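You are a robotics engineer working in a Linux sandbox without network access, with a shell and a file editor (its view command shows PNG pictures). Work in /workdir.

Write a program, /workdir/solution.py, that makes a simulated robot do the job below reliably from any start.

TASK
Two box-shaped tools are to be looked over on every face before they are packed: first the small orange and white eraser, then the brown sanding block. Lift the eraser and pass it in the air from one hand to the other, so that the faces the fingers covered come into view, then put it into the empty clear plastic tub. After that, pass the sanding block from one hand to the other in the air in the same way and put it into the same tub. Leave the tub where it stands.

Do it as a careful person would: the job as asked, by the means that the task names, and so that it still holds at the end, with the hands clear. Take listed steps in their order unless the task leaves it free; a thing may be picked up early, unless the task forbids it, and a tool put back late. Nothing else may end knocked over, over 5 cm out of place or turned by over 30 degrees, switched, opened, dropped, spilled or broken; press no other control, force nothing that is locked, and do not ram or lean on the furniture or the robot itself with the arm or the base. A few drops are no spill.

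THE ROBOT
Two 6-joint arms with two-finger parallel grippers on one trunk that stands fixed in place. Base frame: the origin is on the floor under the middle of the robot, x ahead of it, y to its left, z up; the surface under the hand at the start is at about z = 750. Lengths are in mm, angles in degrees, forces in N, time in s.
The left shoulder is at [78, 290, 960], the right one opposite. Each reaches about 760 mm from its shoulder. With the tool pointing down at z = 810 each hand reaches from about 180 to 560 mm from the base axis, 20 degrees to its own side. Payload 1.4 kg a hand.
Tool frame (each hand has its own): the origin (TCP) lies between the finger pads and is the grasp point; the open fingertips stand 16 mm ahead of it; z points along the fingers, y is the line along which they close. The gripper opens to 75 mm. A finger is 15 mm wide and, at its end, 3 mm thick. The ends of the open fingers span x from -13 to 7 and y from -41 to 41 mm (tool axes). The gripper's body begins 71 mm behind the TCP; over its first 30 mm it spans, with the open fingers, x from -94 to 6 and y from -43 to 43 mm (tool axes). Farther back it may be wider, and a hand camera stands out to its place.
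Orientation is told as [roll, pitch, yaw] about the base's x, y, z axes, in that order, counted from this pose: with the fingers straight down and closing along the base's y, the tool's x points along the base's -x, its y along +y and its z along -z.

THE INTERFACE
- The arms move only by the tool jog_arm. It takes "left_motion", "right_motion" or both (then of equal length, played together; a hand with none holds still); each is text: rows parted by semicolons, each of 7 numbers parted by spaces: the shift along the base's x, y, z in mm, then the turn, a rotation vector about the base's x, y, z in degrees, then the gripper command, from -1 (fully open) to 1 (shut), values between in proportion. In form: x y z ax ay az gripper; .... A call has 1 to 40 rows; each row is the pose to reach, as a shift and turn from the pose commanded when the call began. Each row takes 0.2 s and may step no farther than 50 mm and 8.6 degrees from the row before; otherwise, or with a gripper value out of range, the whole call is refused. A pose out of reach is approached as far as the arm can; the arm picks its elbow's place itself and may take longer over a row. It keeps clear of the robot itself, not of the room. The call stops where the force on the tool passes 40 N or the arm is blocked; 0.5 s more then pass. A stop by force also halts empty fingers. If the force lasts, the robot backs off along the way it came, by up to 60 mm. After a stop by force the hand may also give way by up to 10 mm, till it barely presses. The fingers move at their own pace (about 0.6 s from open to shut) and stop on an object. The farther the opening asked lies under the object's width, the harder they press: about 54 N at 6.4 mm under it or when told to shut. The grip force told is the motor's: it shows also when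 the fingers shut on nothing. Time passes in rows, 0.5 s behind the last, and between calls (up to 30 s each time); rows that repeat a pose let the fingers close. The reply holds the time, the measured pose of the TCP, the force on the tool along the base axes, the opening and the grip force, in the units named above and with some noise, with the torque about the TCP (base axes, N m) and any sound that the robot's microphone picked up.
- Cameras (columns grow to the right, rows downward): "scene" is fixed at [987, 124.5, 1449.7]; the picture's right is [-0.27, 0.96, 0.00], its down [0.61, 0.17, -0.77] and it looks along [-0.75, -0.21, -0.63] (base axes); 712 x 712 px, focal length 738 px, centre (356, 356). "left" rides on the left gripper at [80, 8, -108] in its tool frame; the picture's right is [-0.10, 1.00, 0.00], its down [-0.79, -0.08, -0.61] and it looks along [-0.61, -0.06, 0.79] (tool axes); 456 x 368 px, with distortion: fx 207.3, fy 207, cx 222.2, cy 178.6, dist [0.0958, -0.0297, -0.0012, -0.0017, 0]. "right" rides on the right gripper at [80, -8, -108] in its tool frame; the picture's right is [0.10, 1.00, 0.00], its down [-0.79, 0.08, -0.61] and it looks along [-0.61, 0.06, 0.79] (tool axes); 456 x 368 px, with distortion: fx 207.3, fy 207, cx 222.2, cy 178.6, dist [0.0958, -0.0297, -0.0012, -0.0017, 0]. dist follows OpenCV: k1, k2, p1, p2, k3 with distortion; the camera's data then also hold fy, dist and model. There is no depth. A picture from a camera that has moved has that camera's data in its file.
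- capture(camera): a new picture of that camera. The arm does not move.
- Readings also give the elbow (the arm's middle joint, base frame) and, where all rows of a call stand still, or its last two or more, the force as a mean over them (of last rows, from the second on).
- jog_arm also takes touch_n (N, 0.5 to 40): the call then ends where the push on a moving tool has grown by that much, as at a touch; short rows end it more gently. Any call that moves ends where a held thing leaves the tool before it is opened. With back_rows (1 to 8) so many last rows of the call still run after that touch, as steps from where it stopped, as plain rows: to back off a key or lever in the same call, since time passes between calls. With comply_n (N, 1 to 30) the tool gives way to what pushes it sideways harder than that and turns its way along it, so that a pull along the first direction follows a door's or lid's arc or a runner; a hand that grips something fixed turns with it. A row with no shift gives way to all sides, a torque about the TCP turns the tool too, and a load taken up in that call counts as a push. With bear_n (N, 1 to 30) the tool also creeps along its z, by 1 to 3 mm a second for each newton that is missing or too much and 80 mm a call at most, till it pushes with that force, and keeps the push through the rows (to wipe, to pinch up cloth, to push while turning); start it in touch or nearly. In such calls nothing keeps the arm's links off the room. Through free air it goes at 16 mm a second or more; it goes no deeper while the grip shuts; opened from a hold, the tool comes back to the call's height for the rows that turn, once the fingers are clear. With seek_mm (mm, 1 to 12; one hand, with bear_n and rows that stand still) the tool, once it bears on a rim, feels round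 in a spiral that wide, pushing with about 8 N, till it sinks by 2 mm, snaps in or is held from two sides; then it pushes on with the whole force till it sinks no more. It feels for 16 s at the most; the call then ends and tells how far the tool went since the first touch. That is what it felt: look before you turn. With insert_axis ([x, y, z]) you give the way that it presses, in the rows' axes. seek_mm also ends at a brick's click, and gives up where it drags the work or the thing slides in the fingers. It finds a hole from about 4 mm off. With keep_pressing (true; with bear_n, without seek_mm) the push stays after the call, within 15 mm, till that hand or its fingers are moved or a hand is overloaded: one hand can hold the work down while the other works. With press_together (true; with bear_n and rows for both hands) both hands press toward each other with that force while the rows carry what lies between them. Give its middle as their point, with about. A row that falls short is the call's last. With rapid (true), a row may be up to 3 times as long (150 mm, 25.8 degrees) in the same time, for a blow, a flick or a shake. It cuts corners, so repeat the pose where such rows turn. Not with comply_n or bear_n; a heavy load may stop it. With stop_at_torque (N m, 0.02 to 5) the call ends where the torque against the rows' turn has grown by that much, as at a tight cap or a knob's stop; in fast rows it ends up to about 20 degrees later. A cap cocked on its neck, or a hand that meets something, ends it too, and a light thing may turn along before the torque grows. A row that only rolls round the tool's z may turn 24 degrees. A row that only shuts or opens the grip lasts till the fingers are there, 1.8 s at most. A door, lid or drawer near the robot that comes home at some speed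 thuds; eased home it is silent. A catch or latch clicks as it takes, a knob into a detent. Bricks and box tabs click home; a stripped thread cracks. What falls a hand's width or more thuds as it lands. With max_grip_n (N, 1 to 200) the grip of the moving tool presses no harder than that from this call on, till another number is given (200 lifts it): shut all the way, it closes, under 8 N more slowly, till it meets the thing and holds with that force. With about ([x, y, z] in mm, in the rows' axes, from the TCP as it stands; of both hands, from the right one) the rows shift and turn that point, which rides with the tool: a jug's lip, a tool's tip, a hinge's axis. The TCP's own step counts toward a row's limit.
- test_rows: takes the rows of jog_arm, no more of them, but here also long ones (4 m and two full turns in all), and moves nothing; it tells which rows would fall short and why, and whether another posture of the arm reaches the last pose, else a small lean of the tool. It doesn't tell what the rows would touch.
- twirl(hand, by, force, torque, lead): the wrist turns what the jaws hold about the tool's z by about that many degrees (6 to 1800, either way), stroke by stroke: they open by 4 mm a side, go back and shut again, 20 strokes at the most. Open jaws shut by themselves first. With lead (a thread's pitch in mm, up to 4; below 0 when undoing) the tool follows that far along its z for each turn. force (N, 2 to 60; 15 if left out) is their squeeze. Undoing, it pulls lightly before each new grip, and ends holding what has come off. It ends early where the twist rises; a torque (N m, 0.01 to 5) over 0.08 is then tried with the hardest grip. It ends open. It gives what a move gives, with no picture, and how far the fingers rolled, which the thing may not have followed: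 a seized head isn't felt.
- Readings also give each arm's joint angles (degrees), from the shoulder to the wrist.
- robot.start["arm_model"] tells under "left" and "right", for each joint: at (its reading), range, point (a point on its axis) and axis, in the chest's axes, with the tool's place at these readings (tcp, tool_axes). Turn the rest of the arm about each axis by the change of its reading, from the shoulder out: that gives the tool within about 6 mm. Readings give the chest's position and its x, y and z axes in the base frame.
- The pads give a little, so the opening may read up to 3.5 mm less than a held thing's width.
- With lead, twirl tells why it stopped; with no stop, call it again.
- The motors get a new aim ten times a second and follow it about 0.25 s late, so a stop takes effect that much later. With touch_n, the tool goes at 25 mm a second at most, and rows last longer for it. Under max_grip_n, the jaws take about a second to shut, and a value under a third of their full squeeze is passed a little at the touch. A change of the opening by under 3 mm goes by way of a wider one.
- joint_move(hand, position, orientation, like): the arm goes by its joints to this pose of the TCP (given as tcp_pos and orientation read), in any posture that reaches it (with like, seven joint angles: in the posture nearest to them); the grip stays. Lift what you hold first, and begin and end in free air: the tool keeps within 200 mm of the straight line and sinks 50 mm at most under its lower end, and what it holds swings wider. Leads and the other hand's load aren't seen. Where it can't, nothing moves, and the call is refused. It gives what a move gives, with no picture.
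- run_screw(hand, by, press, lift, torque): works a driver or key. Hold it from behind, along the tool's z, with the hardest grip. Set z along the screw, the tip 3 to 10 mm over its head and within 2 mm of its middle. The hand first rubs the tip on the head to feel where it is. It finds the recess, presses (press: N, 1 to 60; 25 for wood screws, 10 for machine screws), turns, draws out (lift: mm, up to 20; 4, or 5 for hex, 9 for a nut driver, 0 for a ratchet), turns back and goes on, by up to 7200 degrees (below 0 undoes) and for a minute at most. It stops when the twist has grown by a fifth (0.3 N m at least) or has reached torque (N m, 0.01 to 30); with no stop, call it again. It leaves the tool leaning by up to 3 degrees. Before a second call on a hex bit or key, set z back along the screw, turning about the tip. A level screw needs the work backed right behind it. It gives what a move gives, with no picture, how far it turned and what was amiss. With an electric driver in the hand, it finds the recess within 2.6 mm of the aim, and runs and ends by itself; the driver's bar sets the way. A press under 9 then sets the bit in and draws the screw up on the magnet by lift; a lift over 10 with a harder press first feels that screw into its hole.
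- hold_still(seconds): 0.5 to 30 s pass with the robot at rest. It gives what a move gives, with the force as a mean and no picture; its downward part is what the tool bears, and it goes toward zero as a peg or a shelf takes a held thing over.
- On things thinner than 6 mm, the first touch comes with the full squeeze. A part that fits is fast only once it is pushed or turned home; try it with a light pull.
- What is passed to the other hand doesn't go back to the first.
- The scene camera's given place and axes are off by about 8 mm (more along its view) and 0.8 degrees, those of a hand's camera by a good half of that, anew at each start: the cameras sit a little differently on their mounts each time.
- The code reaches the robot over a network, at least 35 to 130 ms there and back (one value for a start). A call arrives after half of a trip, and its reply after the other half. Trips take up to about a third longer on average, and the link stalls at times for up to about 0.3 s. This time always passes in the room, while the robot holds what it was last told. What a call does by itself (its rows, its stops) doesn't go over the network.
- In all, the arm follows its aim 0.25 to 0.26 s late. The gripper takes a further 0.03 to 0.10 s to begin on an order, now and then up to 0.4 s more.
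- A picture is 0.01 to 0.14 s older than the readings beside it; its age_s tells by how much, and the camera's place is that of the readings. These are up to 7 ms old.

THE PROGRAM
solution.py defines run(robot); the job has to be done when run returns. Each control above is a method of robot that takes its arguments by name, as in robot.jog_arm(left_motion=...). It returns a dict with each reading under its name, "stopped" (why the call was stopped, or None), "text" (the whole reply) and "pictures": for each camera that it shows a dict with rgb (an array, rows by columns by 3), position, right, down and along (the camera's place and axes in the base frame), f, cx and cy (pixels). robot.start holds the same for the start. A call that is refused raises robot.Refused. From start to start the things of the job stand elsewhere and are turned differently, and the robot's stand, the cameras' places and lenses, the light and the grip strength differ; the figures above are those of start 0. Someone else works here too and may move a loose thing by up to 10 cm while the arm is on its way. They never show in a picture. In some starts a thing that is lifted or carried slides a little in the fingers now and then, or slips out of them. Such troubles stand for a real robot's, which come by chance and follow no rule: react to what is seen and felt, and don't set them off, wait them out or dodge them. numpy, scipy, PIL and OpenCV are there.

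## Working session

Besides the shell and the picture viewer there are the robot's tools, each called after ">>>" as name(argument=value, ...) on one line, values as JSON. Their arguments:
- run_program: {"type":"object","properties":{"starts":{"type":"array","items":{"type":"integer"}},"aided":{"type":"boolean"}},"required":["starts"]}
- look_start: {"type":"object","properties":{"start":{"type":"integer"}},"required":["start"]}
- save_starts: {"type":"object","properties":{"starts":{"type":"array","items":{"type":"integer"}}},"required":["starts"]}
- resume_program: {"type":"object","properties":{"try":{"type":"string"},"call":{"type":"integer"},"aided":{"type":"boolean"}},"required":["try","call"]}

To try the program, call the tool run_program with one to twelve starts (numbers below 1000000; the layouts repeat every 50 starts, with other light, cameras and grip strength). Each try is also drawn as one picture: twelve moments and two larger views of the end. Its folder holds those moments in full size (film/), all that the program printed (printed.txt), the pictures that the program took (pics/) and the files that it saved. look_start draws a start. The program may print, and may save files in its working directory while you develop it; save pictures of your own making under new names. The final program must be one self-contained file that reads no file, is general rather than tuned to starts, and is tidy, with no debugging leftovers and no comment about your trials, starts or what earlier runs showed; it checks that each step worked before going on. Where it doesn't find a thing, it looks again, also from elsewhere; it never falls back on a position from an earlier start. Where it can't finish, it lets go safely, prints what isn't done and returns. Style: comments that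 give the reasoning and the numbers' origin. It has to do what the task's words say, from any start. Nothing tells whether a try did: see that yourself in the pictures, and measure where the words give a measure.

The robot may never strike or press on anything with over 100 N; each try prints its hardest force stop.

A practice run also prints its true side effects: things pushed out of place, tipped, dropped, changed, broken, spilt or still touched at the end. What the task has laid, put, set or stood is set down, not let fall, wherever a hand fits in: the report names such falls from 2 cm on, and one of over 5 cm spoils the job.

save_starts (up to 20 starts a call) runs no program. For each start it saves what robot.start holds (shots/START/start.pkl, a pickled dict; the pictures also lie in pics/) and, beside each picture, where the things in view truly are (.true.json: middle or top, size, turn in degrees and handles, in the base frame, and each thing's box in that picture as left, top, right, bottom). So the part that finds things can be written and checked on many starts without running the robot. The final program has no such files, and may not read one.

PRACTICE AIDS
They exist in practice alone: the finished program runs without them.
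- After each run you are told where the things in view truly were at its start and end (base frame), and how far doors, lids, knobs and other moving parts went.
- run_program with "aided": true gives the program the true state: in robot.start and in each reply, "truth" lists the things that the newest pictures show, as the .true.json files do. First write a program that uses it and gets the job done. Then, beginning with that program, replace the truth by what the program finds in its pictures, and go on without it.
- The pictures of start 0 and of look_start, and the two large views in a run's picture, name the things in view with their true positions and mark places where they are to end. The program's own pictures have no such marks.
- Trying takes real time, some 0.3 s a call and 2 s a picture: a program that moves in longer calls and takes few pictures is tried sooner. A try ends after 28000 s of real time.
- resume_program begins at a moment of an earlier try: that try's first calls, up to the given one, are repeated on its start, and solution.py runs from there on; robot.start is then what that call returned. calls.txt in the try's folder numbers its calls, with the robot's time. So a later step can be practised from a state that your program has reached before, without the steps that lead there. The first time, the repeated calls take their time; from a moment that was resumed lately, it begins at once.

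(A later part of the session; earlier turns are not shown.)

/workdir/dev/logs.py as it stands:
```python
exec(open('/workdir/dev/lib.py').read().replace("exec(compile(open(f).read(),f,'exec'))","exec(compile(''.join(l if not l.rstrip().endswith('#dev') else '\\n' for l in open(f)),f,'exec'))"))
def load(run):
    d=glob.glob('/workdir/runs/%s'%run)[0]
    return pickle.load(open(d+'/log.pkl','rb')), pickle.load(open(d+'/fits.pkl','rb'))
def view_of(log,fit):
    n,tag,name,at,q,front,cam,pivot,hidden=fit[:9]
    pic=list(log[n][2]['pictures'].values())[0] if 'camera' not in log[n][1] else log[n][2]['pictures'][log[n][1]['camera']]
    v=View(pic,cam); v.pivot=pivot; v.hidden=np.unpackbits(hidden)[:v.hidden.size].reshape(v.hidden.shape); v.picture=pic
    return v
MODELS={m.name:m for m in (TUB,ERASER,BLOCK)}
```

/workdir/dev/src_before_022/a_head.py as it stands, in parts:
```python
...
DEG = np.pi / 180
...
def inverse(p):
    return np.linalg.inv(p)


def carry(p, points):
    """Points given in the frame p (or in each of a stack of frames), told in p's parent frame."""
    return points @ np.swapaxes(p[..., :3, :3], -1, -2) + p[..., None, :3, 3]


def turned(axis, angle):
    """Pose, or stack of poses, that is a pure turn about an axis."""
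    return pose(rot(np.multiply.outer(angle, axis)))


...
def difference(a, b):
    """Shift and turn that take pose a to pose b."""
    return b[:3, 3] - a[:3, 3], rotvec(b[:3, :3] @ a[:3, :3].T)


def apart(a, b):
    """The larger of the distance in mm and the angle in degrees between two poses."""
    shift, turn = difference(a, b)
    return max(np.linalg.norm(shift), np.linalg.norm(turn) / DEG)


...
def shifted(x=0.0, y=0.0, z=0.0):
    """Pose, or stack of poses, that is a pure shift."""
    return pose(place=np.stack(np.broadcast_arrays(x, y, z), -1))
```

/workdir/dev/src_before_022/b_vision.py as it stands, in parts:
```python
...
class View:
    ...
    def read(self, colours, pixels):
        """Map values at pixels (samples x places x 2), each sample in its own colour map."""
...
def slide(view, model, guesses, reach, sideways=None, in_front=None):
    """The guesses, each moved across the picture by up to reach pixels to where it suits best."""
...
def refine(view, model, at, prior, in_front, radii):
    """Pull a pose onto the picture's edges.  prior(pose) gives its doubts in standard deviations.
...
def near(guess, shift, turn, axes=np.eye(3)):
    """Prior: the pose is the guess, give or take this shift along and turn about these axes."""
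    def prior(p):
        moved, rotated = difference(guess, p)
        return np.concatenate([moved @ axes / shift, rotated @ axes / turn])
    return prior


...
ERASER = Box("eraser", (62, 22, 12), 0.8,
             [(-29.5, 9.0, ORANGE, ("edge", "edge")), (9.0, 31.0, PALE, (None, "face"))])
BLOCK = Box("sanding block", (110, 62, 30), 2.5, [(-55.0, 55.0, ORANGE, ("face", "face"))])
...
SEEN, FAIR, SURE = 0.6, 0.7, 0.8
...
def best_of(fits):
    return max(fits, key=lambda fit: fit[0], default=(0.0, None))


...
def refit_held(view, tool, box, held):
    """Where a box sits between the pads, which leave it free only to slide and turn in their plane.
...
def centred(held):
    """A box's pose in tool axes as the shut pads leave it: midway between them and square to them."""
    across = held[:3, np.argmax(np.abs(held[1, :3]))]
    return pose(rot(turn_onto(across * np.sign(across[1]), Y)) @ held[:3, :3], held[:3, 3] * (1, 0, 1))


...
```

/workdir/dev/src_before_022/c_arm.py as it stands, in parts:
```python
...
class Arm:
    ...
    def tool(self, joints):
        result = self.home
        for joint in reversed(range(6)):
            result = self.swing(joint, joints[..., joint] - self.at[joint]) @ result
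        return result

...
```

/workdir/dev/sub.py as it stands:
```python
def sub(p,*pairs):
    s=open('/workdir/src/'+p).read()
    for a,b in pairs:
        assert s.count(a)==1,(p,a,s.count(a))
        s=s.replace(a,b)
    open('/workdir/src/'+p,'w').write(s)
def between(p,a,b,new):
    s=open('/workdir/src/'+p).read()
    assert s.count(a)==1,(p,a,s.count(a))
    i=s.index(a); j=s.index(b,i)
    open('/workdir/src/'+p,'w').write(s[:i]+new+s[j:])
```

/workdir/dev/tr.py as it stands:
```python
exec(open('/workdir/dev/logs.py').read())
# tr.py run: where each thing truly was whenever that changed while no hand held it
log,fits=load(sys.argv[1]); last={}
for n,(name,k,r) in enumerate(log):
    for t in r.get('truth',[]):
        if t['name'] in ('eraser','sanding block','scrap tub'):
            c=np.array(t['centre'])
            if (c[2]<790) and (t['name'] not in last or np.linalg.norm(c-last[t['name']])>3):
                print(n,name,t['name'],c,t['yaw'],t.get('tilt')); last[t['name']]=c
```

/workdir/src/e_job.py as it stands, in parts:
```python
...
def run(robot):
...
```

View /workdir/dev/a.jpg

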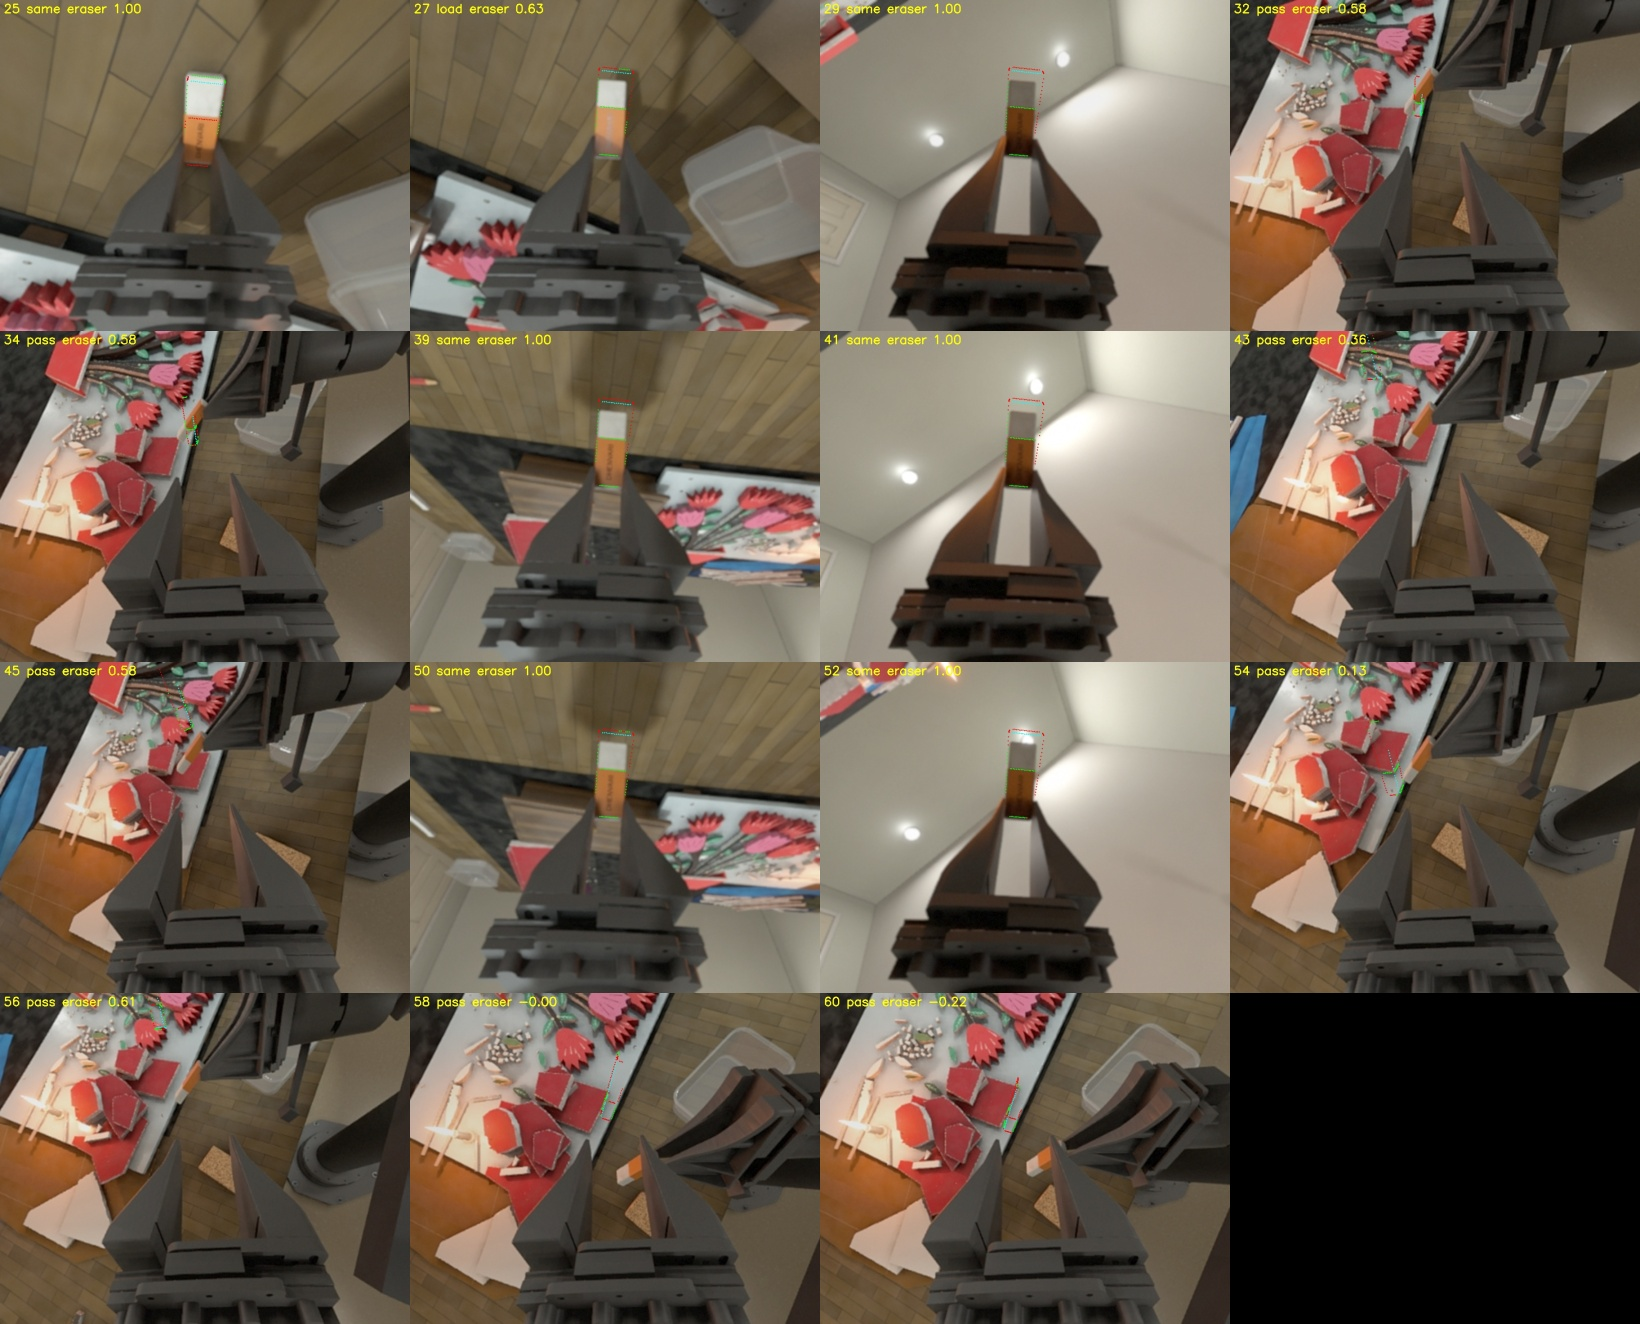

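```bash
cd /workdir; cat dev/t_load.py; cat dev/lib.py | head -60; cat dev/spy.py; grep -h ' load ' runs/01[5-9]_*/notes.txt runs/02*/notes.txt | wc -l
```

```text
exec(open('/workdir/dev/lib.py').read()); exec(open('/workdir/dev/logs.py').read().split('\n',1)[1])
np.set_printoptions(precision=0,suppress=True,linewidth=220)
verbose=os.environ.get('V') if (os:=__import__('os')) else 0
cnt={}; ims=[]
for run in sorted(sum((glob.glob('/workdir/runs/'+a) for a in sys.argv[1:]),[])):
    try: log,fits=load(run.split('/')[-1])
    except Exception: continue
    st={}
    for f in fits:
        if f[1] not in('load','same') or len(f)<10 or f[9] is None: continue
        n=f[0]; side=log[n][1]['camera']; box=MODELS[f[2]]; tool,before=f[9]; v=view_of(log,f); v.aloft=True
        fresh=log[n-1][0]=='jog_arm' and not np.any(np.array([r.split()[:6] for r in log[n-1][1].get(side+'_motion','1 1 1 1 1 1').split(';')],float)) and f[1]=='same'
        if fresh or side not in st: st[side]=[v,before]; continue
        last,held=st[side]
        same=looks_the_same(v,last,box,tool@held); cnt[(box.name,same)]=cnt.get((box.name,same),0)+1
        q=1;h=held
        if not same: q,h=refit_held(v,tool,box,held); st[side]=[v,h]; im=draw(v.picture,v,[(box,tool@h,None)],2)[:560,220:720]; cv2.putText(im,'%s %d %.2f'%(run[-11:],n,q),(5,540),0,1,(0,255,255),2); ims.append(cv2.resize(im,None,fx=.72,fy=.72,interpolation=cv2.INTER_AREA))
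        t=[t for t in log[n][2].get('truth',[]) if t['name']==f[2]]; true=np.ptp(t[0]['foot_top_z']) if t and 'foot_top_z' in t[0] else np.nan
        sp=[np.ptp(carry(tool@x,box.corners)[:,2]) for x in (held,h)]
        a=[rotvec(x@lengthwise(x))[1]/DEG for x in (held,h)]
        if apart(h,held)>4 or q<SEEN or abs(sp[1]-true)>(7 if box is ERASER else 12) or verbose:
            print(run[-11:],n,f[2][:6],side[0],'same' if same else 'q %.2f'%q,held[:3,3],'%.0f'%a[0],'->',h[:3,3],'%.0f'%a[1],'| span %.0f -> %.0f true %.0f'%(*sp,true),'moves',len(looks_the_same.moves),looks_the_same.moves[[0,len(looks_the_same.moves)//2,-1]].tolist() if len(looks_the_same.moves) else '',flush=True)
print(cnt); tile(ims,5)
import sys,pickle,json,glob,time,numpy as np,cv2
np.set_printoptions(precision=1,suppress=True,linewidth=200)
for f in sorted(glob.glob('/workdir/src/[a-y]_*.py')): exec(compile(open(f).read(),f,'exec'))
def campose(p): return pose(Rotation.from_matrix(np.c_[p['right'],p['down'],p['along']]).as_matrix(),p['position'])
def start(s): return pickle.load(open(f'/workdir/shots/{s}/start.pkl','rb'))
def truth(s): return {x['name']:x for x in json.load(open(f'/workdir/shots/{s}/pics/000_scene.true.json'))['things']}
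def yaw(p): return np.degrees(np.arctan2(p[1,0],p[0,0]))
def draw(pic,view,items,sc=2,crop=None):
    im=cv2.resize((255*(pic['rgb'][...,::-1]/255.)**0.75).astype(np.uint8),None,fx=sc,fy=sc,interpolation=cv2.INTER_CUBIC)
    for model,at,fr in items:
        if at is None: continue
        t=Traced(view,model,at,fr)
        if not len(t.points): continue
        o,s,_=t.edges(view,1.5)
        for p,k,st in zip(t.pixels,t.kind,s): cv2.circle(im,tuple(np.rint((p+.5)*sc-.5).astype(int)),1,(255,255,0) if k==CREASE else (0,255,0) if st>.5 else (0,0,255),-1)
    return im
def tile(ims,cols,out='/workdir/dev/a.jpg'):
    ims=list(ims)
    while len(ims)%cols: ims.append(ims[0]*0)
    cv2.imwrite(out,np.vstack([np.hstack(ims[i:i+cols]) for i in range(0,len(ims),cols)]))
def ori(o): return Rotation.from_euler('xyz',o,degrees=True).as_matrix()@DOWN
def toolpose(st,h): return pose(ori(st[h+'_orientation']),st[h+'_tcp_pos'])
def given(st,h): return inverse(toolpose(st,h))@campose(st['pictures'][h])
def scatter(x,y,title,w=330,h=330):
    im=np.full((h,w,3),255,np.uint8); x=np.array(x,float);y=np.array(y,float)
    x0,x1,y0,y1=x.min(),x.max(),y.min(),y.max(); f=lambda a,b:(int(30+(a-x0)/(x1-x0+1e-9)*(w-45)),int(h-25-(b-y0)/(y1-y0+1e-9)*(h-55)))
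    cv2.line(im,f(0,y0),f(0,y1),(200,200,200)); cv2.line(im,f(x0,0),f(x1,0),(200,200,200))
    for a,b in zip(x,y): cv2.circle(im,f(a,b),3,(180,0,0),-1)
    for t,p in ((title,(60,14)),('%.2f'%y1,(0,30)),('%.2f'%y0,(0,h-25)),('%.1f'%x0,(25,h-5)),('%.1f'%x1,(w-40,h-5))): cv2.putText(im,t,p,0,0.45,(0,0,0))
    return cv2.rectangle(im,(0,0),(w-1,h-1),(0,0,0))


# ---- development only
import pickle as _pickle, traceback as _tb, time as _time
LOG = []
class _Spy:
    def __init__(s, robot): s._r = robot; s.start = robot.start; s.Refused = robot.Refused; LOG.append(('start', {}, robot.start))
    def __getattr__(s, name):
        def call(**k):
            r = getattr(s._r, name)(**k); LOG.append((name, k, r)); return r
        return call
NOTES = []
def note(*a):
    with np.printoptions(precision=1, suppress=True, linewidth=200):
        NOTES.append('[%d] ' % (len(LOG) - 1) + ' '.join('%.2f' % x if isinstance(x, (float, np.floating)) else str(x) for x in a))
def keep(tag, **k): LOG.append((tag, k, {}))
_run = run
def run(robot):
    try: _run(_Spy(robot))
    except Exception: print(_tb.format_exc())
    finally:
        _pickle.dump(LOG, open('log.pkl', 'wb')); open('notes.txt', 'w').write('\n'.join(NOTES) + '\n')
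SHOWN = []
def show(view, tag, model, at, quality, in_front=None, extra=None):
    im = cv2.resize((255 * (view.picture['rgb'][..., ::-1] / 255.) ** 0.7).astype(np.uint8), None, fx=2, fy=2, interpolation=cv2.INTER_CUBIC)
    if at is not None:
        t = Traced(view, model, at, in_front)
        if len(t.points):
            for p, k, st in zip(t.pixels, t.kind, t.edges(view, 1.5)[1]):
                cv2.circle(im, tuple(np.rint(p * 2 + .5).astype(int)), 1, (255, 255, 0) if k == CREASE else (0, 255, 0) if st > .5 else (0, 0, 255), -1)
    cv2.putText(im, '%d %s %s %.2f' % (len(LOG) - 1, tag, model.name, quality), (8, 28), 0, 0.9, (0, 255, 255), 2)
    cv2.imwrite('v%03d_%03d_%s.jpg' % (len(SHOWN), len(LOG) - 1, tag), im); SHOWN.append(1)
    keep_fit.append((len(LOG) - 1, tag, model.name, at, quality, in_front, view.camera, view.pivot, np.packbits(view.hidden), extra))
keep_fit = []
_run2 = run
def run(robot):
    try: _run2(robot)
    finally: _pickle.dump(keep_fit, open('fits.pkl', 'wb'))
228
```

```bash
cd /workdir; grep -v '    go\|  steer\|travel off\|board\|survey\|neartub' runs/022_start76/notes.txt | cut -c1-190 | awk -F'[][]' '$2>225' | head -64; python dev/tr.py 022_start76 | tail -12
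```

```text
[229] watch tub 0.64 [-1.4 -1.7  1.5] [5.1 2.8 2.2]
[233] watch tub 0.71 [ 2.8 -2.1 -4.6] [-0.  -3.  -1.2]
[235] watch tub 0.65 [-0.2  0.6 -1.2] [0.8 0.  0.2]
[238] watch tub 0.63 [ 3.5  3.  -5.6] [ 0.6  2.2 -1.4]
[242] watch tub 0.66 [-2.3  3.1 10.8] [-3.1  0.3 -3.6]
[246] closed left 31.20 [-13.6   0.   27.5]
[247] TROUBLE the left hand did not get the sanding block
[251] grasps [('left', np.float64(15.0), 21, 16), ('right', np.float64(19.3), 16, 12)]
[254] hover 1.00 [ -4.1 -13.8  -4.3] [-1.2 -0.8 -0.2]
[254] grasp left 24.79 24.59 10.46 [-32.2   5.8] [1. 0.]
[256] watch tub 0.90 [ 2.7 -1.7  0.1] [ 0.6 -0.2  0.1]
[259] watch tub 0.82 [ 1.8 -2.9  7.1] [ 4.1  1.2 -1.9]
[262] watch tub 0.90 [-1.7 -1.8 -4.8] [-3.4 -0.8  1.3]
[266] watch tub 0.81 [ 0.  -0.4 -1.4] [-0.9 -0.4  0.4]
[271] watch tub 0.71 [-1.6  1.5 -0.1] [0.  1.5 0.2]
[272] closed left 29.70 [40.1  0.  14.2]
[273] lift [0. 0. 0.] -1.30 -1.30
[275] passing 163.29 5.31 11.76 [-56.5  -0.8  51.5   0.3  -0.3  -0.3] pitch -25.49 [ 43.3  -0.  -14.6]
[279] pass 120.00 0.96 [-16.5   6.5  -2.1] [ 0.9 -2.4  2.2]
[281] pass 75.00 0.97 [-1.1  0.5  1.7] [ 0.3 -2.2  2.8]
[283] watch sanding block 0.95 [-0.4 -0.1 -0.6] [0.  0.2 0.2]
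[285] watch sanding block 0.77 [-0.5 -0.6 -0.3] [ 0.1 -0.4  0. ]
[287] closed right 61.00 [ 43.8  -0.  -15.3]
[292] placing 112.34 16.01 6.48 [ 18.9 -10.3] [  2.4  -1.3 -11.    7.6] 0.94 floor 4.00
[296] tub 0.86 [-6.3 16.1  8.9] [-3.9 -4.5 -5.1] shown 0.25
[296] placing 113.89 16.97 6.40 [19.1 -9.8] [  3.4  22.4 -11.    7.4] 0.79 floor 4.00
[301] watch tub 0.00 [0. 0. 0.] [0. 0. 0.]
[301] TROUBLE the tub is not where the right hand last saw it
[306] placing 113.67 16.01 6.45 [ 19.1 -10.3] [  2.   11.9 -11.1   7.6] 0.91 floor 4.00
[310] tub 0.88 [-6.1 17.7  9.2] [-4.1 -4.1 -5.6] shown 0.25
[310] placing 112.04 15.99 6.50 [ 19.  -10.3] [  2.3  -6.2 -11.    7.7] 0.95 floor 4.00
[313] watch tub 0.00 [0. 0. 0.] [0. 0. 0.]
[313] TROUBLE the tub is not where the right hand last saw it
[318] placing 112.19 16.20 6.49 [ 19.1 -10.4] [  2.2  12.4 -11.    7.7] 0.95 floor 4.00
[322] tub 0.90 [ 1.4 12.2  3.5] [1.6 0.8 4.6] shown 0.26
[322] placing 124.00 14.48 6.21 [ 19.7 -10.6] [ -0.1   8.5 -11.8   8.9] 1.00 floor 4.00
[327] watch tub 0.00 [0. 0. 0.] [0. 0. 0.]
[327] TROUBLE the tub is not where the right hand last saw it
[332] placing 112.19 16.20 6.49 [ 19.1 -10.4] [  2.2  12.4 -11.    7.7] 0.95 floor 4.00
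[336] tub 0.85 [ 1.1 11.8  3.7] [1.4 1.  4.5] shown 0.26
[336] placing 125.38 13.71 6.17 [ 19.6 -10.9] [ -0.3  -3.3 -11.8   9.1] 0.94 floor 4.00
[339] watch tub 0.00 [0. 0. 0.] [0. 0. 0.]
[339] TROUBLE the tub is not where the right hand last saw it
[344] placing 113.67 16.02 6.45 [ 19.1 -10.3] [  2.   11.9 -11.1   7.6] 0.91 floor 4.00
[348] tub 0.86 [ 1.5 12.   3.7] [1.5 0.9 4.5] shown 0.25
[348] placing 128.08 15.61 6.01 [ 19.5 -11.3] [ -0.4 -12.1 -12.    9.5] 0.97 floor 4.00
[353] watch tub 0.00 [0. 0. 0.] [0. 0. 0.]
[353] TROUBLE the tub is not where the right hand last saw it
[358] placing 112.20 16.18 6.49 [ 19.1 -10.4] [  2.2  12.4 -11.    7.7] 0.95 floor 4.00
[362] tub 0.86 [ 1.3 12.3  3.4] [1.6 0.8 4.6] shown 0.26
[362] placing 125.09 13.84 6.18 [ 19.7 -10.8] [ -0.2 -11.5 -11.9   9.1] 0.91 floor 4.00
[366] watch tub 0.00 [0. 0. 0.] [0. 0. 0.]
[366] TROUBLE the tub is not where the right hand last saw it
[371] placing 112.19 16.20 6.49 [ 19.1 -10.4] [  2.2  12.4 -11.    7.7] 0.95 floor 4.00
[375] tub 0.85 [-4.5 17.3  8.3] [-3.  -3.4 -3.4] shown 0.25
[375] placing 112.44 15.58 6.48 [ 18.9 -10.4] [  2.3   1.1 -11.    7.7] 0.90 floor 4.00
[380] watch tub 0.00 [0. 0. 0.] [0. 0. 0.]
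[380] TROUBLE the tub is not where the right hand last saw it
[385] placing 112.15 16.04 6.48 [ 18.9 -10.4] [  2.2   5.6 -11.1   7.7] 0.93 floor 4.00
[389] tub 0.89 [ 1.7 12.5  3.3] [1.6 0.8 4.6] shown 0.26
[389] placing 124.18 13.92 6.19 [ 19.4 -10.8] [ -0.1   3.9 -11.7   8.9] 0.99 floor 4.00
[394] watch tub 0.00 [0. 0. 0.] [0. 0. 0.]
[394] TROUBLE the tub is not where the right hand last saw it
[399] placing 113.67 16.01 6.45 [ 19.1 -10.3] [  2.   11.9 -11.1   7.6] 0.91 floor 4.00
79 jog_arm eraser [516. -27. 769.] -90.0 78
80 jog_arm eraser [519. -27. 765.] -88.0 90
230 jog_arm eraser [518. -24. 765.] -89.0 90
236 jog_arm eraser [542. -17. 765.] -70.0 90
236 jog_arm scrap tub [491.   5. 785.] -76.0 0
236 jog_arm sanding block [494.  -1. 781.] 121.0 25
243 jog_arm scrap tub [494.   7. 785.] -78.0 0
246 jog_arm eraser [545. -19. 765.] -71.0 90
246 jog_arm scrap tub [497.   3. 785.] -77.0 0
246 jog_arm sanding block [508. -17. 788.] 130.0 65
247 jog_arm sanding block [499. -23. 785.] 127.0 90
449 jog_arm sanding block [ 474. -226.  766.] -3.0 1
```

```bash
cd /workdir; cat dev/logs.py; cat > dev/t_load2.py <<'EOF'
exec(open('/workdir/dev/lib.py').read()); exec(open('/workdir/dev/logs.py').read().split('\n',1)[1])
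# all candidates for every 'load' refit, saved for choosing a rule
from multiprocessing import Pool
cv2.setNumThreads(1)
def one(run):
    out=[]
    try: log,fits=load(run.split('/')[-1])
    except Exception: return out
    for f in fits:
        if f[1]!='load' or len(f)<10 or f[9] is None: continue
        n=f[0]; box=MODELS[f[2]]; tool,held=f[9]; view=view_of(log,f); view.aloft=True
        guess = tool @ held
        prior = near(guess, np.array([6, 1, 6]), np.array([1, 8, 1]) * DEG, tool[:3, :3])
        tries = [tool @ shifted(z=8 + deeper) @ turned(Y, angle * DEG) @ shifted(z=-8) @ held for angle in range(-35, 8, 7) for deeper in (0, 6, 12)]
        starts = [guess] + [tool @ centred(inverse(tool) @ at) for _, at in slide(view, box, tries, 16, 4)[:6]]
        old = [refine(view, box, at, prior, None, (8, 6, 4, 3, 2, 2, 1.5)) for at in starts]
        new=[]
        for angle in range(0,-71,-10):
            tries=[tool @ shifted(z=8 + deeper) @ turned(Y, angle * DEG) @ shifted(z=-8) @ held for deeper in (0,6,12)]
            at=tool @ centred(inverse(tool) @ slide(view, box, tries, 16, 4)[0][1])
            new.append(refine(view, box, at, near(at, np.array([6, 1, 6]), np.array([1, 5, 1]) * DEG, tool[:3, :3]), None, (8, 6, 4, 3, 2, 2, 1.5)))
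        t=[t for t in log[n][2].get('truth',[]) if t['name']==f[2]]; true=np.ptp(t[0]['foot_top_z']) if t and 'foot_top_z' in t[0] else np.nan
        out.append((run[-11:],n,box.name,tool,held,old,new,true))
    return out
if __name__=='__main__':
    runs=sorted(sum((glob.glob('/workdir/runs/'+a) for a in sys.argv[1:]),[]))
    with Pool(4) as p: res=sum(p.map(one,runs,1),[])
    pickle.dump(res,open('/workdir/dev/loads.pkl','wb')); print(len(res))
EOF
nproc; time OMP_NUM_THREADS=1 python dev/t_load2.py '01[5-9]_*' '02*'
```

```text
exec(open('/workdir/dev/lib.py').read().replace("exec(compile(open(f).read(),f,'exec'))","exec(compile(''.join(l if not l.rstrip().endswith('#dev') else '\\n' for l in open(f)),f,'exec'))"))
def load(run):
    d=glob.glob('/workdir/runs/%s'%run)[0]
    return pickle.load(open(d+'/log.pkl','rb')), pickle.load(open(d+'/fits.pkl','rb'))
def view_of(log,fit):
    n,tag,name,at,q,front,cam,pivot,hidden=fit[:9]
    pic=list(log[n][2]['pictures'].values())[0] if 'camera' not in log[n][1] else log[n][2]['pictures'][log[n][1]['camera']]
    v=View(pic,cam); v.pivot=pivot; v.hidden=np.unpackbits(hidden)[:v.hidden.size].reshape(v.hidden.shape); v.picture=pic
    return v
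MODELS={m.name:m for m in (TUB,ERASER,BLOCK)}
2
228
real	2m21.950s
user	4m29.381s
sys	0m3.990s
```

```bash
cd /workdir; cat > dev/t_load3.py <<'EOF'
exec(open('/workdir/dev/lib.py').read()); exec(open('/workdir/dev/logs.py').read().split('\n',1)[1])
res=pickle.load(open('/workdir/dev/loads.pkl','rb'))
np.set_printoptions(precision=0,suppress=True,linewidth=220)
def desc(tool,box,guess,fit):
    at,q=fit; h=centred(inverse(tool)@at)
    return 'q%.2f turn %3.0f %s span %3.0f'%(q,difference(guess,at)[1]@tool[:3,1]/DEG,h[[0,2],3],np.ptp(carry(tool@h,box.corners)[:,2]))
k=0
for run,n,name,tool,held,old,new,true in res:
    box=MODELS[name]; guess=tool@held
    ok=lambda fs:[f for f in fs if difference(guess,f[0])[1]@tool[:3,1]<7*DEG]
    a=max(ok(old),key=lambda f:f[1]-(apart(f[0],guess)/50)**2,default=(guess,0))
    b=max(ok(old[:1]+new),key=lambda f:f[1]-min((apart(f[0],guess)/50)**2,.1),default=(guess,0))
    if apart(a[0],b[0])>6 or a[1]<.7:
        k+=1; print(run,n,name[:4],'true %3.0f'%true,'| old',desc(tool,box,guess,a),'| new',desc(tool,box,guess,b))
print(k)
EOF
python dev/t_load3.py
```

```text
016_start25 116 eras true  64 | old q0.74 turn   1 [19.  5.] span  64 | new q0.86 turn  -6 [17.  4.] span  65
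016_start25 128 eras true  63 | old q0.85 turn  -6 [17.  5.] span  65 | new q0.92 turn -42 [13. -4.] span  60
016_start25 139 eras true  64 | old q0.76 turn  -2 [18.  7.] span  64 | new q0.90 turn -36 [12.  1.] span  63
016_start37 96 eras true  39 | old q0.43 turn   3 [20.  6.] span  29 | new q0.86 turn   4 [6. 7.] span  28
017_start10 38 eras true  45 | old q0.71 turn  -4 [14. 10.] span  46 | new q0.87 turn -30 [13. 17.] span  61
017_start10 40 eras true  45 | old q0.85 turn   3 [12. 13.] span  48 | new q0.93 turn  -2 [ 9. 17.] span  51
017_start10 42 eras true  38 | old q0.83 turn   3 [13. 13.] span  41 | new q0.90 turn  -2 [ 9. 17.] span  45
017_start10 67 eras true  34 | old q0.87 turn   0 [12. 13.] span  38 | new q0.97 turn  -6 [ 7. 19.] span  43
017_start10 145 sand true  90 | old q0.72 turn -13 [29.  1.] span  98 | new q0.71 turn  -8 [35.  3.] span  90
017_start10 171 sand true  89 | old q0.19 turn   6 [34.  3.] span  73 | new q0.19 turn   6 [34.  2.] span  74
/017_start6 76 eras true  26 | old q0.61 turn -11 [20.  5.] span  39 | new q0.71 turn -35 [10. 11.] span  58
/017_start6 79 eras true  30 | old q0.49 turn -10 [20.  4.] span  43 | new q0.64 turn -39 [10. 10.] span  62
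/017_start6 82 eras true  29 | old q0.67 turn   5 [ 18. -22.] span  59 | new q0.64 turn -21 [16. 13.] span  40
/017_start6 85 eras true  66 | old q0.65 turn  -0 [ 18. -29.] span  42 | new q0.99 turn -48 [23. 10.] span  66
/017_start6 95 eras true  36 | old q0.66 turn   4 [23. 12.] span  25 | new q0.66 turn   4 [23. 12.] span  26
/017_start6 99 eras true  36 | old q0.70 turn   4 [23. 11.] span  25 | new q0.70 turn   4 [23. 11.] span  25
/017_start6 103 eras true  36 | old q0.46 turn   3 [24. 10.] span  26 | new q0.46 turn   3 [24. 10.] span  26
/017_start7 48 eras true  28 | old q0.67 turn  -7 [20. 13.] span  33 | new q0.70 turn  -9 [17. 18.] span  36
/017_start7 67 eras true  31 | old q0.80 turn   4 [ 18. -24.] span  65 | new q0.92 turn -59 [23. 15.] span  23
/017_start7 78 eras true  32 | old q0.83 turn   1 [ 18. -23.] span  65 | new q0.92 turn -58 [23. 15.] span  24
/017_start7 81 eras true  65 | old q0.83 turn   3 [ 18. -23.] span  46 | new q0.99 turn -53 [23. 16.] span  65
/017_start7 86 eras true  32 | old q0.82 turn   3 [ 18. -25.] span  65 | new q0.91 turn -59 [23. 15.] span  24
/017_start7 89 eras true  65 | old q0.82 turn   3 [ 18. -23.] span  46 | new q0.92 turn -46 [24. 18.] span  66
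018_start11 41 eras true  25 | old q0.53 turn   6 [17. 10.] span  26 | new q0.66 turn -69 [-8. 19.] span  66
018_start12 50 eras true  26 | old q0.74 turn -11 [13.  7.] span  37 | new q0.84 turn -20 [9. 9.] span  45
018_start12 84 sand true 124 | old q0.59 turn   1 [33.  5.] span 127 | new q0.31 turn   1 [26.  5.] span 127
018_start20 117 sand true  80 | old q0.89 turn  -1 [28. 14.] span  80 | new q0.90 turn  -9 [30. 11.] span  93
019_start13 37 eras true  67 | old q0.90 turn   1 [12.  8.] span  67 | new q0.93 turn -10 [12.  3.] span  64
019_start13 39 eras true  27 | old q0.47 turn   2 [14.  6.] span  25 | new q0.47 turn   1 [11. 10.] span  24
020_start27 46 eras true  27 | old q0.89 turn -17 [10. -1.] span  43 | new q0.81 turn -71 [-2. 14.] span  67
020_start29 63 eras true  24 | old q0.60 turn  -2 [11.  5.] span  27 | new q0.60 turn  -2 [11.  5.] span  27
020_start29 96 sand true 129 | old q0.68 turn  -6 [33. 10.] span 130 | new q0.60 turn  -6 [31. 10.] span 130
020_start34 39 eras true  67 | old q0.84 turn   4 [13.  6.] span  67 | new q0.95 turn  -5 [13.  2.] span  65
020_start34 41 eras true  27 | old q0.48 turn   1 [14.  6.] span  25 | new q0.62 turn  -2 [ 5. 17.] span  26
021_start63 86 eras true  66 | old q0.94 turn   6 [18.  2.] span  67 | new q0.95 turn  -1 [18. -1.] span  66
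021_start63 88 eras true  26 | old q0.50 turn  -1 [21. -0.] span  24 | new q0.53 turn  -0 [20.  2.] span  26
022_start63 98 eras true  38 | old q0.83 turn  -2 [16. 18.] span  26 | new q0.99 turn -19 [17. 21.] span  42
022_start66 27 eras true  51 | old q0.63 turn  -4 [19. 22.] span  15 | new q1.00 turn -49 [12. 31.] span  54
022_start71 167 sand true  73 | old q0.70 turn  -1 [26.  8.] span  78 | new q0.70 turn  -2 [26.  8.] span  79
022_start71 174 sand true  71 | old q0.70 turn  -2 [25. 10.] span  76 | new q0.70 turn  -2 [25. 10.] span  76
022_start84 69 eras true  25 | old q1.00 turn   1 [20.  3.] span  26 | new q0.98 turn  -2 [17.  9.] span  29
41
```

```bash
cd /workdir; cat > dev/ed.py <<'EOF'
exec(open('/workdir/dev/sub.py').read())
between('b_vision.py','''    guess = tool @ held
    prior = near(guess, np.array([6, 1, 6])''','def centred(held):','''    def swung(angle, deeper=0):
        """Its weight draws it out of the fingers and turns it about the patch that the pads press."""
        return tool @ shifted(z=8 + deeper) @ turned(Y, -angle * DEG) @ shifted(z=-8) @ held

    fits = []
    for swing in (0, 25, 50):
        prior = near(swung(swing), np.array([6, 1, 6]), np.array([1, 8, 1]) * DEG, tool[:3, :3])
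        tries = [swung(swing + angle, deeper) for angle in (-7, 0, 7, 14) for deeper in (0, 6, 12)]
        starts = [tool @ centred(inverse(tool) @ at) for _, at in slide(view, box, tries, 16, 4)[:4]]
        fits += [refine(view, box, at, prior, None, (8, 6, 4, 3, 2, 2, 1.5)) for at in starts + [swung(swing)]]
    # A small slide is far likelier than a large one, and a turn against its weight is a false fit.
    quality, at = best_of((quality - min((apart(at, swung(0)) / 50) ** 2, 0.2), at) for at, quality in fits
                          if difference(swung(0), at)[1] @ tool[:3, 1] < 7 * DEG)
    return quality, centred(inverse(tool) @ at) if quality > SEEN else held


''')
EOF
python dev/ed.py; cat > dev/t_load4.py <<'EOF'
exec(open('/workdir/dev/lib.py').read()); exec(open('/workdir/dev/logs.py').read().split('\n',1)[1])
from multiprocessing import Pool
cv2.setNumThreads(1)
res=pickle.load(open('/workdir/dev/loads.pkl','rb'))
np.set_printoptions(precision=0,suppress=True,linewidth=220)
def desc(tool,box,held,q,h):
    return 'q%.2f turn %3.0f %s span %3.0f'%(q,difference(held,h)[1][1]/DEG,h[[0,2],3],np.ptp(carry(tool@h,box.corners)[:,2]))
def one(r):
    log,fits=load(r.strip('/')); out=[]
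    for run,n,name,tool,held,old,new,true in res:
        if run!=r: continue
        box=MODELS[name]; guess=tool@held; f=[f for f in fits if f[0]==n and f[1]=='load'][0]; v=view_of(log,f); v.aloft=True
        a=max([f for f in old if difference(guess,f[0])[1]@tool[:3,1]<7*DEG],key=lambda f:f[1]-(apart(f[0],guess)/50)**2,default=(guess,0))
        a=(a[1],centred(inverse(tool)@a[0]) if a[1]>SEEN else held); t=time.process_time(); b=refit_held(v,tool,box,held); t=time.process_time()-t
        if apart(a[1],b[1])>4: out.append(' '.join(map(str,(run,n,name[:4],'true %3.0f'%true,'| old',desc(tool,box,held,*a),'| new',desc(tool,box,held,*b),'%.1fs'%t))))
    return out
with Pool(2) as p: print('\n'.join(sum(p.map(one,sorted({r[0] for r in res}),1),[])))
EOF
time OMP_NUM_THREADS=1 python dev/t_load4.py
```

```text
/017_start6 76 eras true  26 | old q0.61 turn -11 [20.  5.] span  39 | new q0.57 turn   0 [22.  3.] span  29 0.8s
/017_start6 85 eras true  66 | old q0.65 turn  -0 [ 18. -29.] span  42 | new q0.79 turn -48 [23. 10.] span  66 1.0s
/017_start7 48 eras true  28 | old q0.67 turn  -7 [20. 13.] span  33 | new q0.66 turn  -2 [19. 17.] span  28 1.0s
/017_start7 130 eras true  28 | old q0.83 turn   2 [22.  4.] span  26 | new q0.83 turn  -1 [20.  8.] span  29 1.0s
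/017_start7 135 eras true  27 | old q0.93 turn   1 [21.  6.] span  27 | new q0.93 turn  -2 [18. 11.] span  30 0.8s
016_start23 47 eras true  14 | old q0.83 turn   3 [23. 10.] span  23 | new q0.94 turn  -2 [21. 11.] span  18 1.0s
016_start25 116 eras true  64 | old q0.74 turn   1 [19.  5.] span  64 | new q0.84 turn  -4 [17.  4.] span  65 0.9s
016_start25 139 eras true  64 | old q0.76 turn  -2 [18.  7.] span  64 | new q0.83 turn  -7 [17.  5.] span  65 1.2s
017_start10 38 eras true  45 | old q0.71 turn  -4 [14. 10.] span  46 | new q0.81 turn -11 [22.  5.] span  51 1.1s
017_start10 40 eras true  45 | old q0.85 turn   3 [12. 13.] span  48 | new q0.93 turn  -2 [ 8. 18.] span  51 1.0s
017_start10 42 eras true  38 | old q0.83 turn   3 [13. 13.] span  41 | new q0.90 turn  -2 [ 8. 18.] span  45 1.1s
017_start10 67 eras true  34 | old q0.87 turn   0 [12. 13.] span  38 | new q0.95 turn  -3 [ 9. 17.] span  41 1.1s
018_start12 50 eras true  26 | old q0.74 turn -11 [13.  7.] span  37 | new q0.72 turn -16 [10.  9.] span  42 1.1s
018_start20 128 sand true  83 | old q0.89 turn  -3 [28. 16.] span  85 | new q0.91 turn  -9 [29. 12.] span  95 0.7s
019_start13 37 eras true  67 | old q0.90 turn   1 [12.  8.] span  67 | new q0.87 turn  -5 [12.  6.] span  65 1.1s
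020_start34 39 eras true  67 | old q0.84 turn   4 [13.  6.] span  67 | new q0.88 turn  -5 [13.  2.] span  65 1.1s
020_start38 51 eras true  25 | old q0.90 turn  -2 [12. 13.] span  26 | new q0.92 turn  -9 [ 8. 20.] span  33 1.3s
022_start63 98 eras true  38 | old q0.83 turn  -2 [16. 18.] span  26 | new q0.84 turn -19 [17. 21.] span  43 1.1s
022_start66 27 eras true  51 | old q0.63 turn  -4 [19. 22.] span  15 | new q0.80 turn -47 [12. 32.] span  53 1.1s
022_start84 69 eras true  25 | old q1.00 turn   1 [20.  3.] span  26 | new q0.97 turn  -2 [17.  9.] span  29 1.1s
real	1m57.056s
user	3m47.522s
sys	0m1.663s
```

```bash
cd /workdir; cat > dev/t_load5.py <<'EOF'
exec(open('/workdir/dev/lib.py').read()); exec(open('/workdir/dev/logs.py').read().split('\n',1)[1])
from multiprocessing import Pool
import os
cv2.setNumThreads(1)
res=pickle.load(open('/workdir/dev/loads.pkl','rb'))
def one(r):
    log,fs=load(r.strip('/')); out={}
    for run,n,name,tool,held,old,new,true in res:
        if run!=r: continue
        box=MODELS[name]; f=[f for f in fs if f[0]==n and f[1]=='load'][0]; view=view_of(log,f); view.aloft=True
        def swung(angle, deeper=0): return tool @ shifted(z=8 + deeper) @ turned(Y, -angle * DEG) @ shifted(z=-8) @ held
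        fits=[]
        for swing in (0, 25, 50):
            prior = near(swung(swing), np.array([6, 1, 6]), np.array([1, 8, 1]) * DEG, tool[:3, :3])
            tries = [swung(swing + angle, deeper) for angle in (-7, 0, 7, 14) for deeper in (0, 6, 12)]
            starts = [tool @ centred(inverse(tool) @ at) for _, at in slide(view, box, tries, 16, 4)[:4]]
            fits += [refine(view, box, at, prior, None, (8, 6, 4, 3, 2, 2, 1.5)) for at in starts + [swung(swing)]]
        out[run,n]=fits
    return out
if not os.path.exists('/workdir/dev/loads2.pkl'):
    c={}
    with Pool(2) as p:
        for o in p.map(one,sorted({r[0] for r in res}),1): c.update(o)
    pickle.dump(c,open('/workdir/dev/loads2.pkl','wb'))
c=pickle.load(open('/workdir/dev/loads2.pkl','rb'))
def ev(label,cands,pen,raw):
    e={ERASER.name:[],BLOCK.name:[]}; acc=0
    for run,n,name,tool,held,old,new,true in res:
        if run.strip('/') in('017_start6','017_start7'): continue
        box=MODELS[name]; guess=tool@held
        at,q=max([f for f in cands(old,c[run,n]) if difference(guess,f[0])[1]@tool[:3,1]<7*DEG],key=lambda f:f[1]-pen(apart(f[0],guess)),default=(guess,0))
        ok=(q if raw else q-pen(apart(at,guess)))>SEEN; acc+=ok
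        h=centred(inverse(tool)@at) if ok else held
        e[name].append(abs(np.ptp(carry(tool@h,box.corners)[:,2])-true))
    print(label,acc,' '.join('%s mean %.2f p90 %.1f n>8: %d max %.0f |'%(k[:4],np.nanmean(v),np.nanpercentile(v,90),(np.array(v)>8).sum(),np.nanmax(v)) for k,v in e.items()))
ev('old',lambda o,n:o,lambda d:(d/50)**2,True)
for s in (50,40,30,25):
    for cap in (.15,.2,.25):
        ev('new %d %.2f'%(s,cap),lambda o,n:n,lambda d:min((d/s)**2,cap),False)
EOF
time OMP_NUM_THREADS=1 python dev/t_load5.py
```

```text
old 187 eras mean 2.35 p90 4.9 n>8: 7 max 36 | sand mean 2.11 p90 5.1 n>8: 2 max 11 |
new 50 0.15 188 eras mean 2.42 p90 5.2 n>8: 6 max 24 | sand mean 2.31 p90 5.8 n>8: 3 max 12 |
new 50 0.20 187 eras mean 2.29 p90 5.2 n>8: 5 max 23 | sand mean 2.31 p90 5.8 n>8: 3 max 12 |
new 50 0.25 187 eras mean 2.29 p90 5.2 n>8: 5 max 23 | sand mean 2.31 p90 5.8 n>8: 3 max 12 |
new 40 0.15 187 eras mean 2.33 p90 4.9 n>8: 5 max 24 | sand mean 2.31 p90 5.8 n>8: 3 max 12 |
new 40 0.20 186 eras mean 2.20 p90 5.2 n>8: 4 max 23 | sand mean 2.31 p90 5.8 n>8: 3 max 12 |
new 40 0.25 186 eras mean 2.25 p90 5.2 n>8: 5 max 23 | sand mean 2.31 p90 5.8 n>8: 3 max 12 |
new 30 0.15 186 eras mean 2.45 p90 5.2 n>8: 7 max 24 | sand mean 2.23 p90 5.3 n>8: 3 max 13 |
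new 30 0.20 185 eras mean 2.12 p90 4.8 n>8: 3 max 23 | sand mean 2.23 p90 5.3 n>8: 3 max 13 |
new 30 0.25 185 eras mean 2.08 p90 4.8 n>8: 3 max 23 | sand mean 2.22 p90 5.3 n>8: 3 max 13 |
new 25 0.15 185 eras mean 2.46 p90 5.2 n>8: 7 max 24 | sand mean 2.22 p90 5.3 n>8: 3 max 13 |
new 25 0.20 184 eras mean 2.10 p90 4.8 n>8: 3 max 23 | sand mean 2.22 p90 5.3 n>8: 3 max 13 |
new 25 0.25 182 eras mean 1.98 p90 4.8 n>8: 2 max 23 | sand mean 2.31 p90 5.8 n>8: 3 max 13 |
real	2m3.484s
user	3m54.703s
sys	0m1.239s
```

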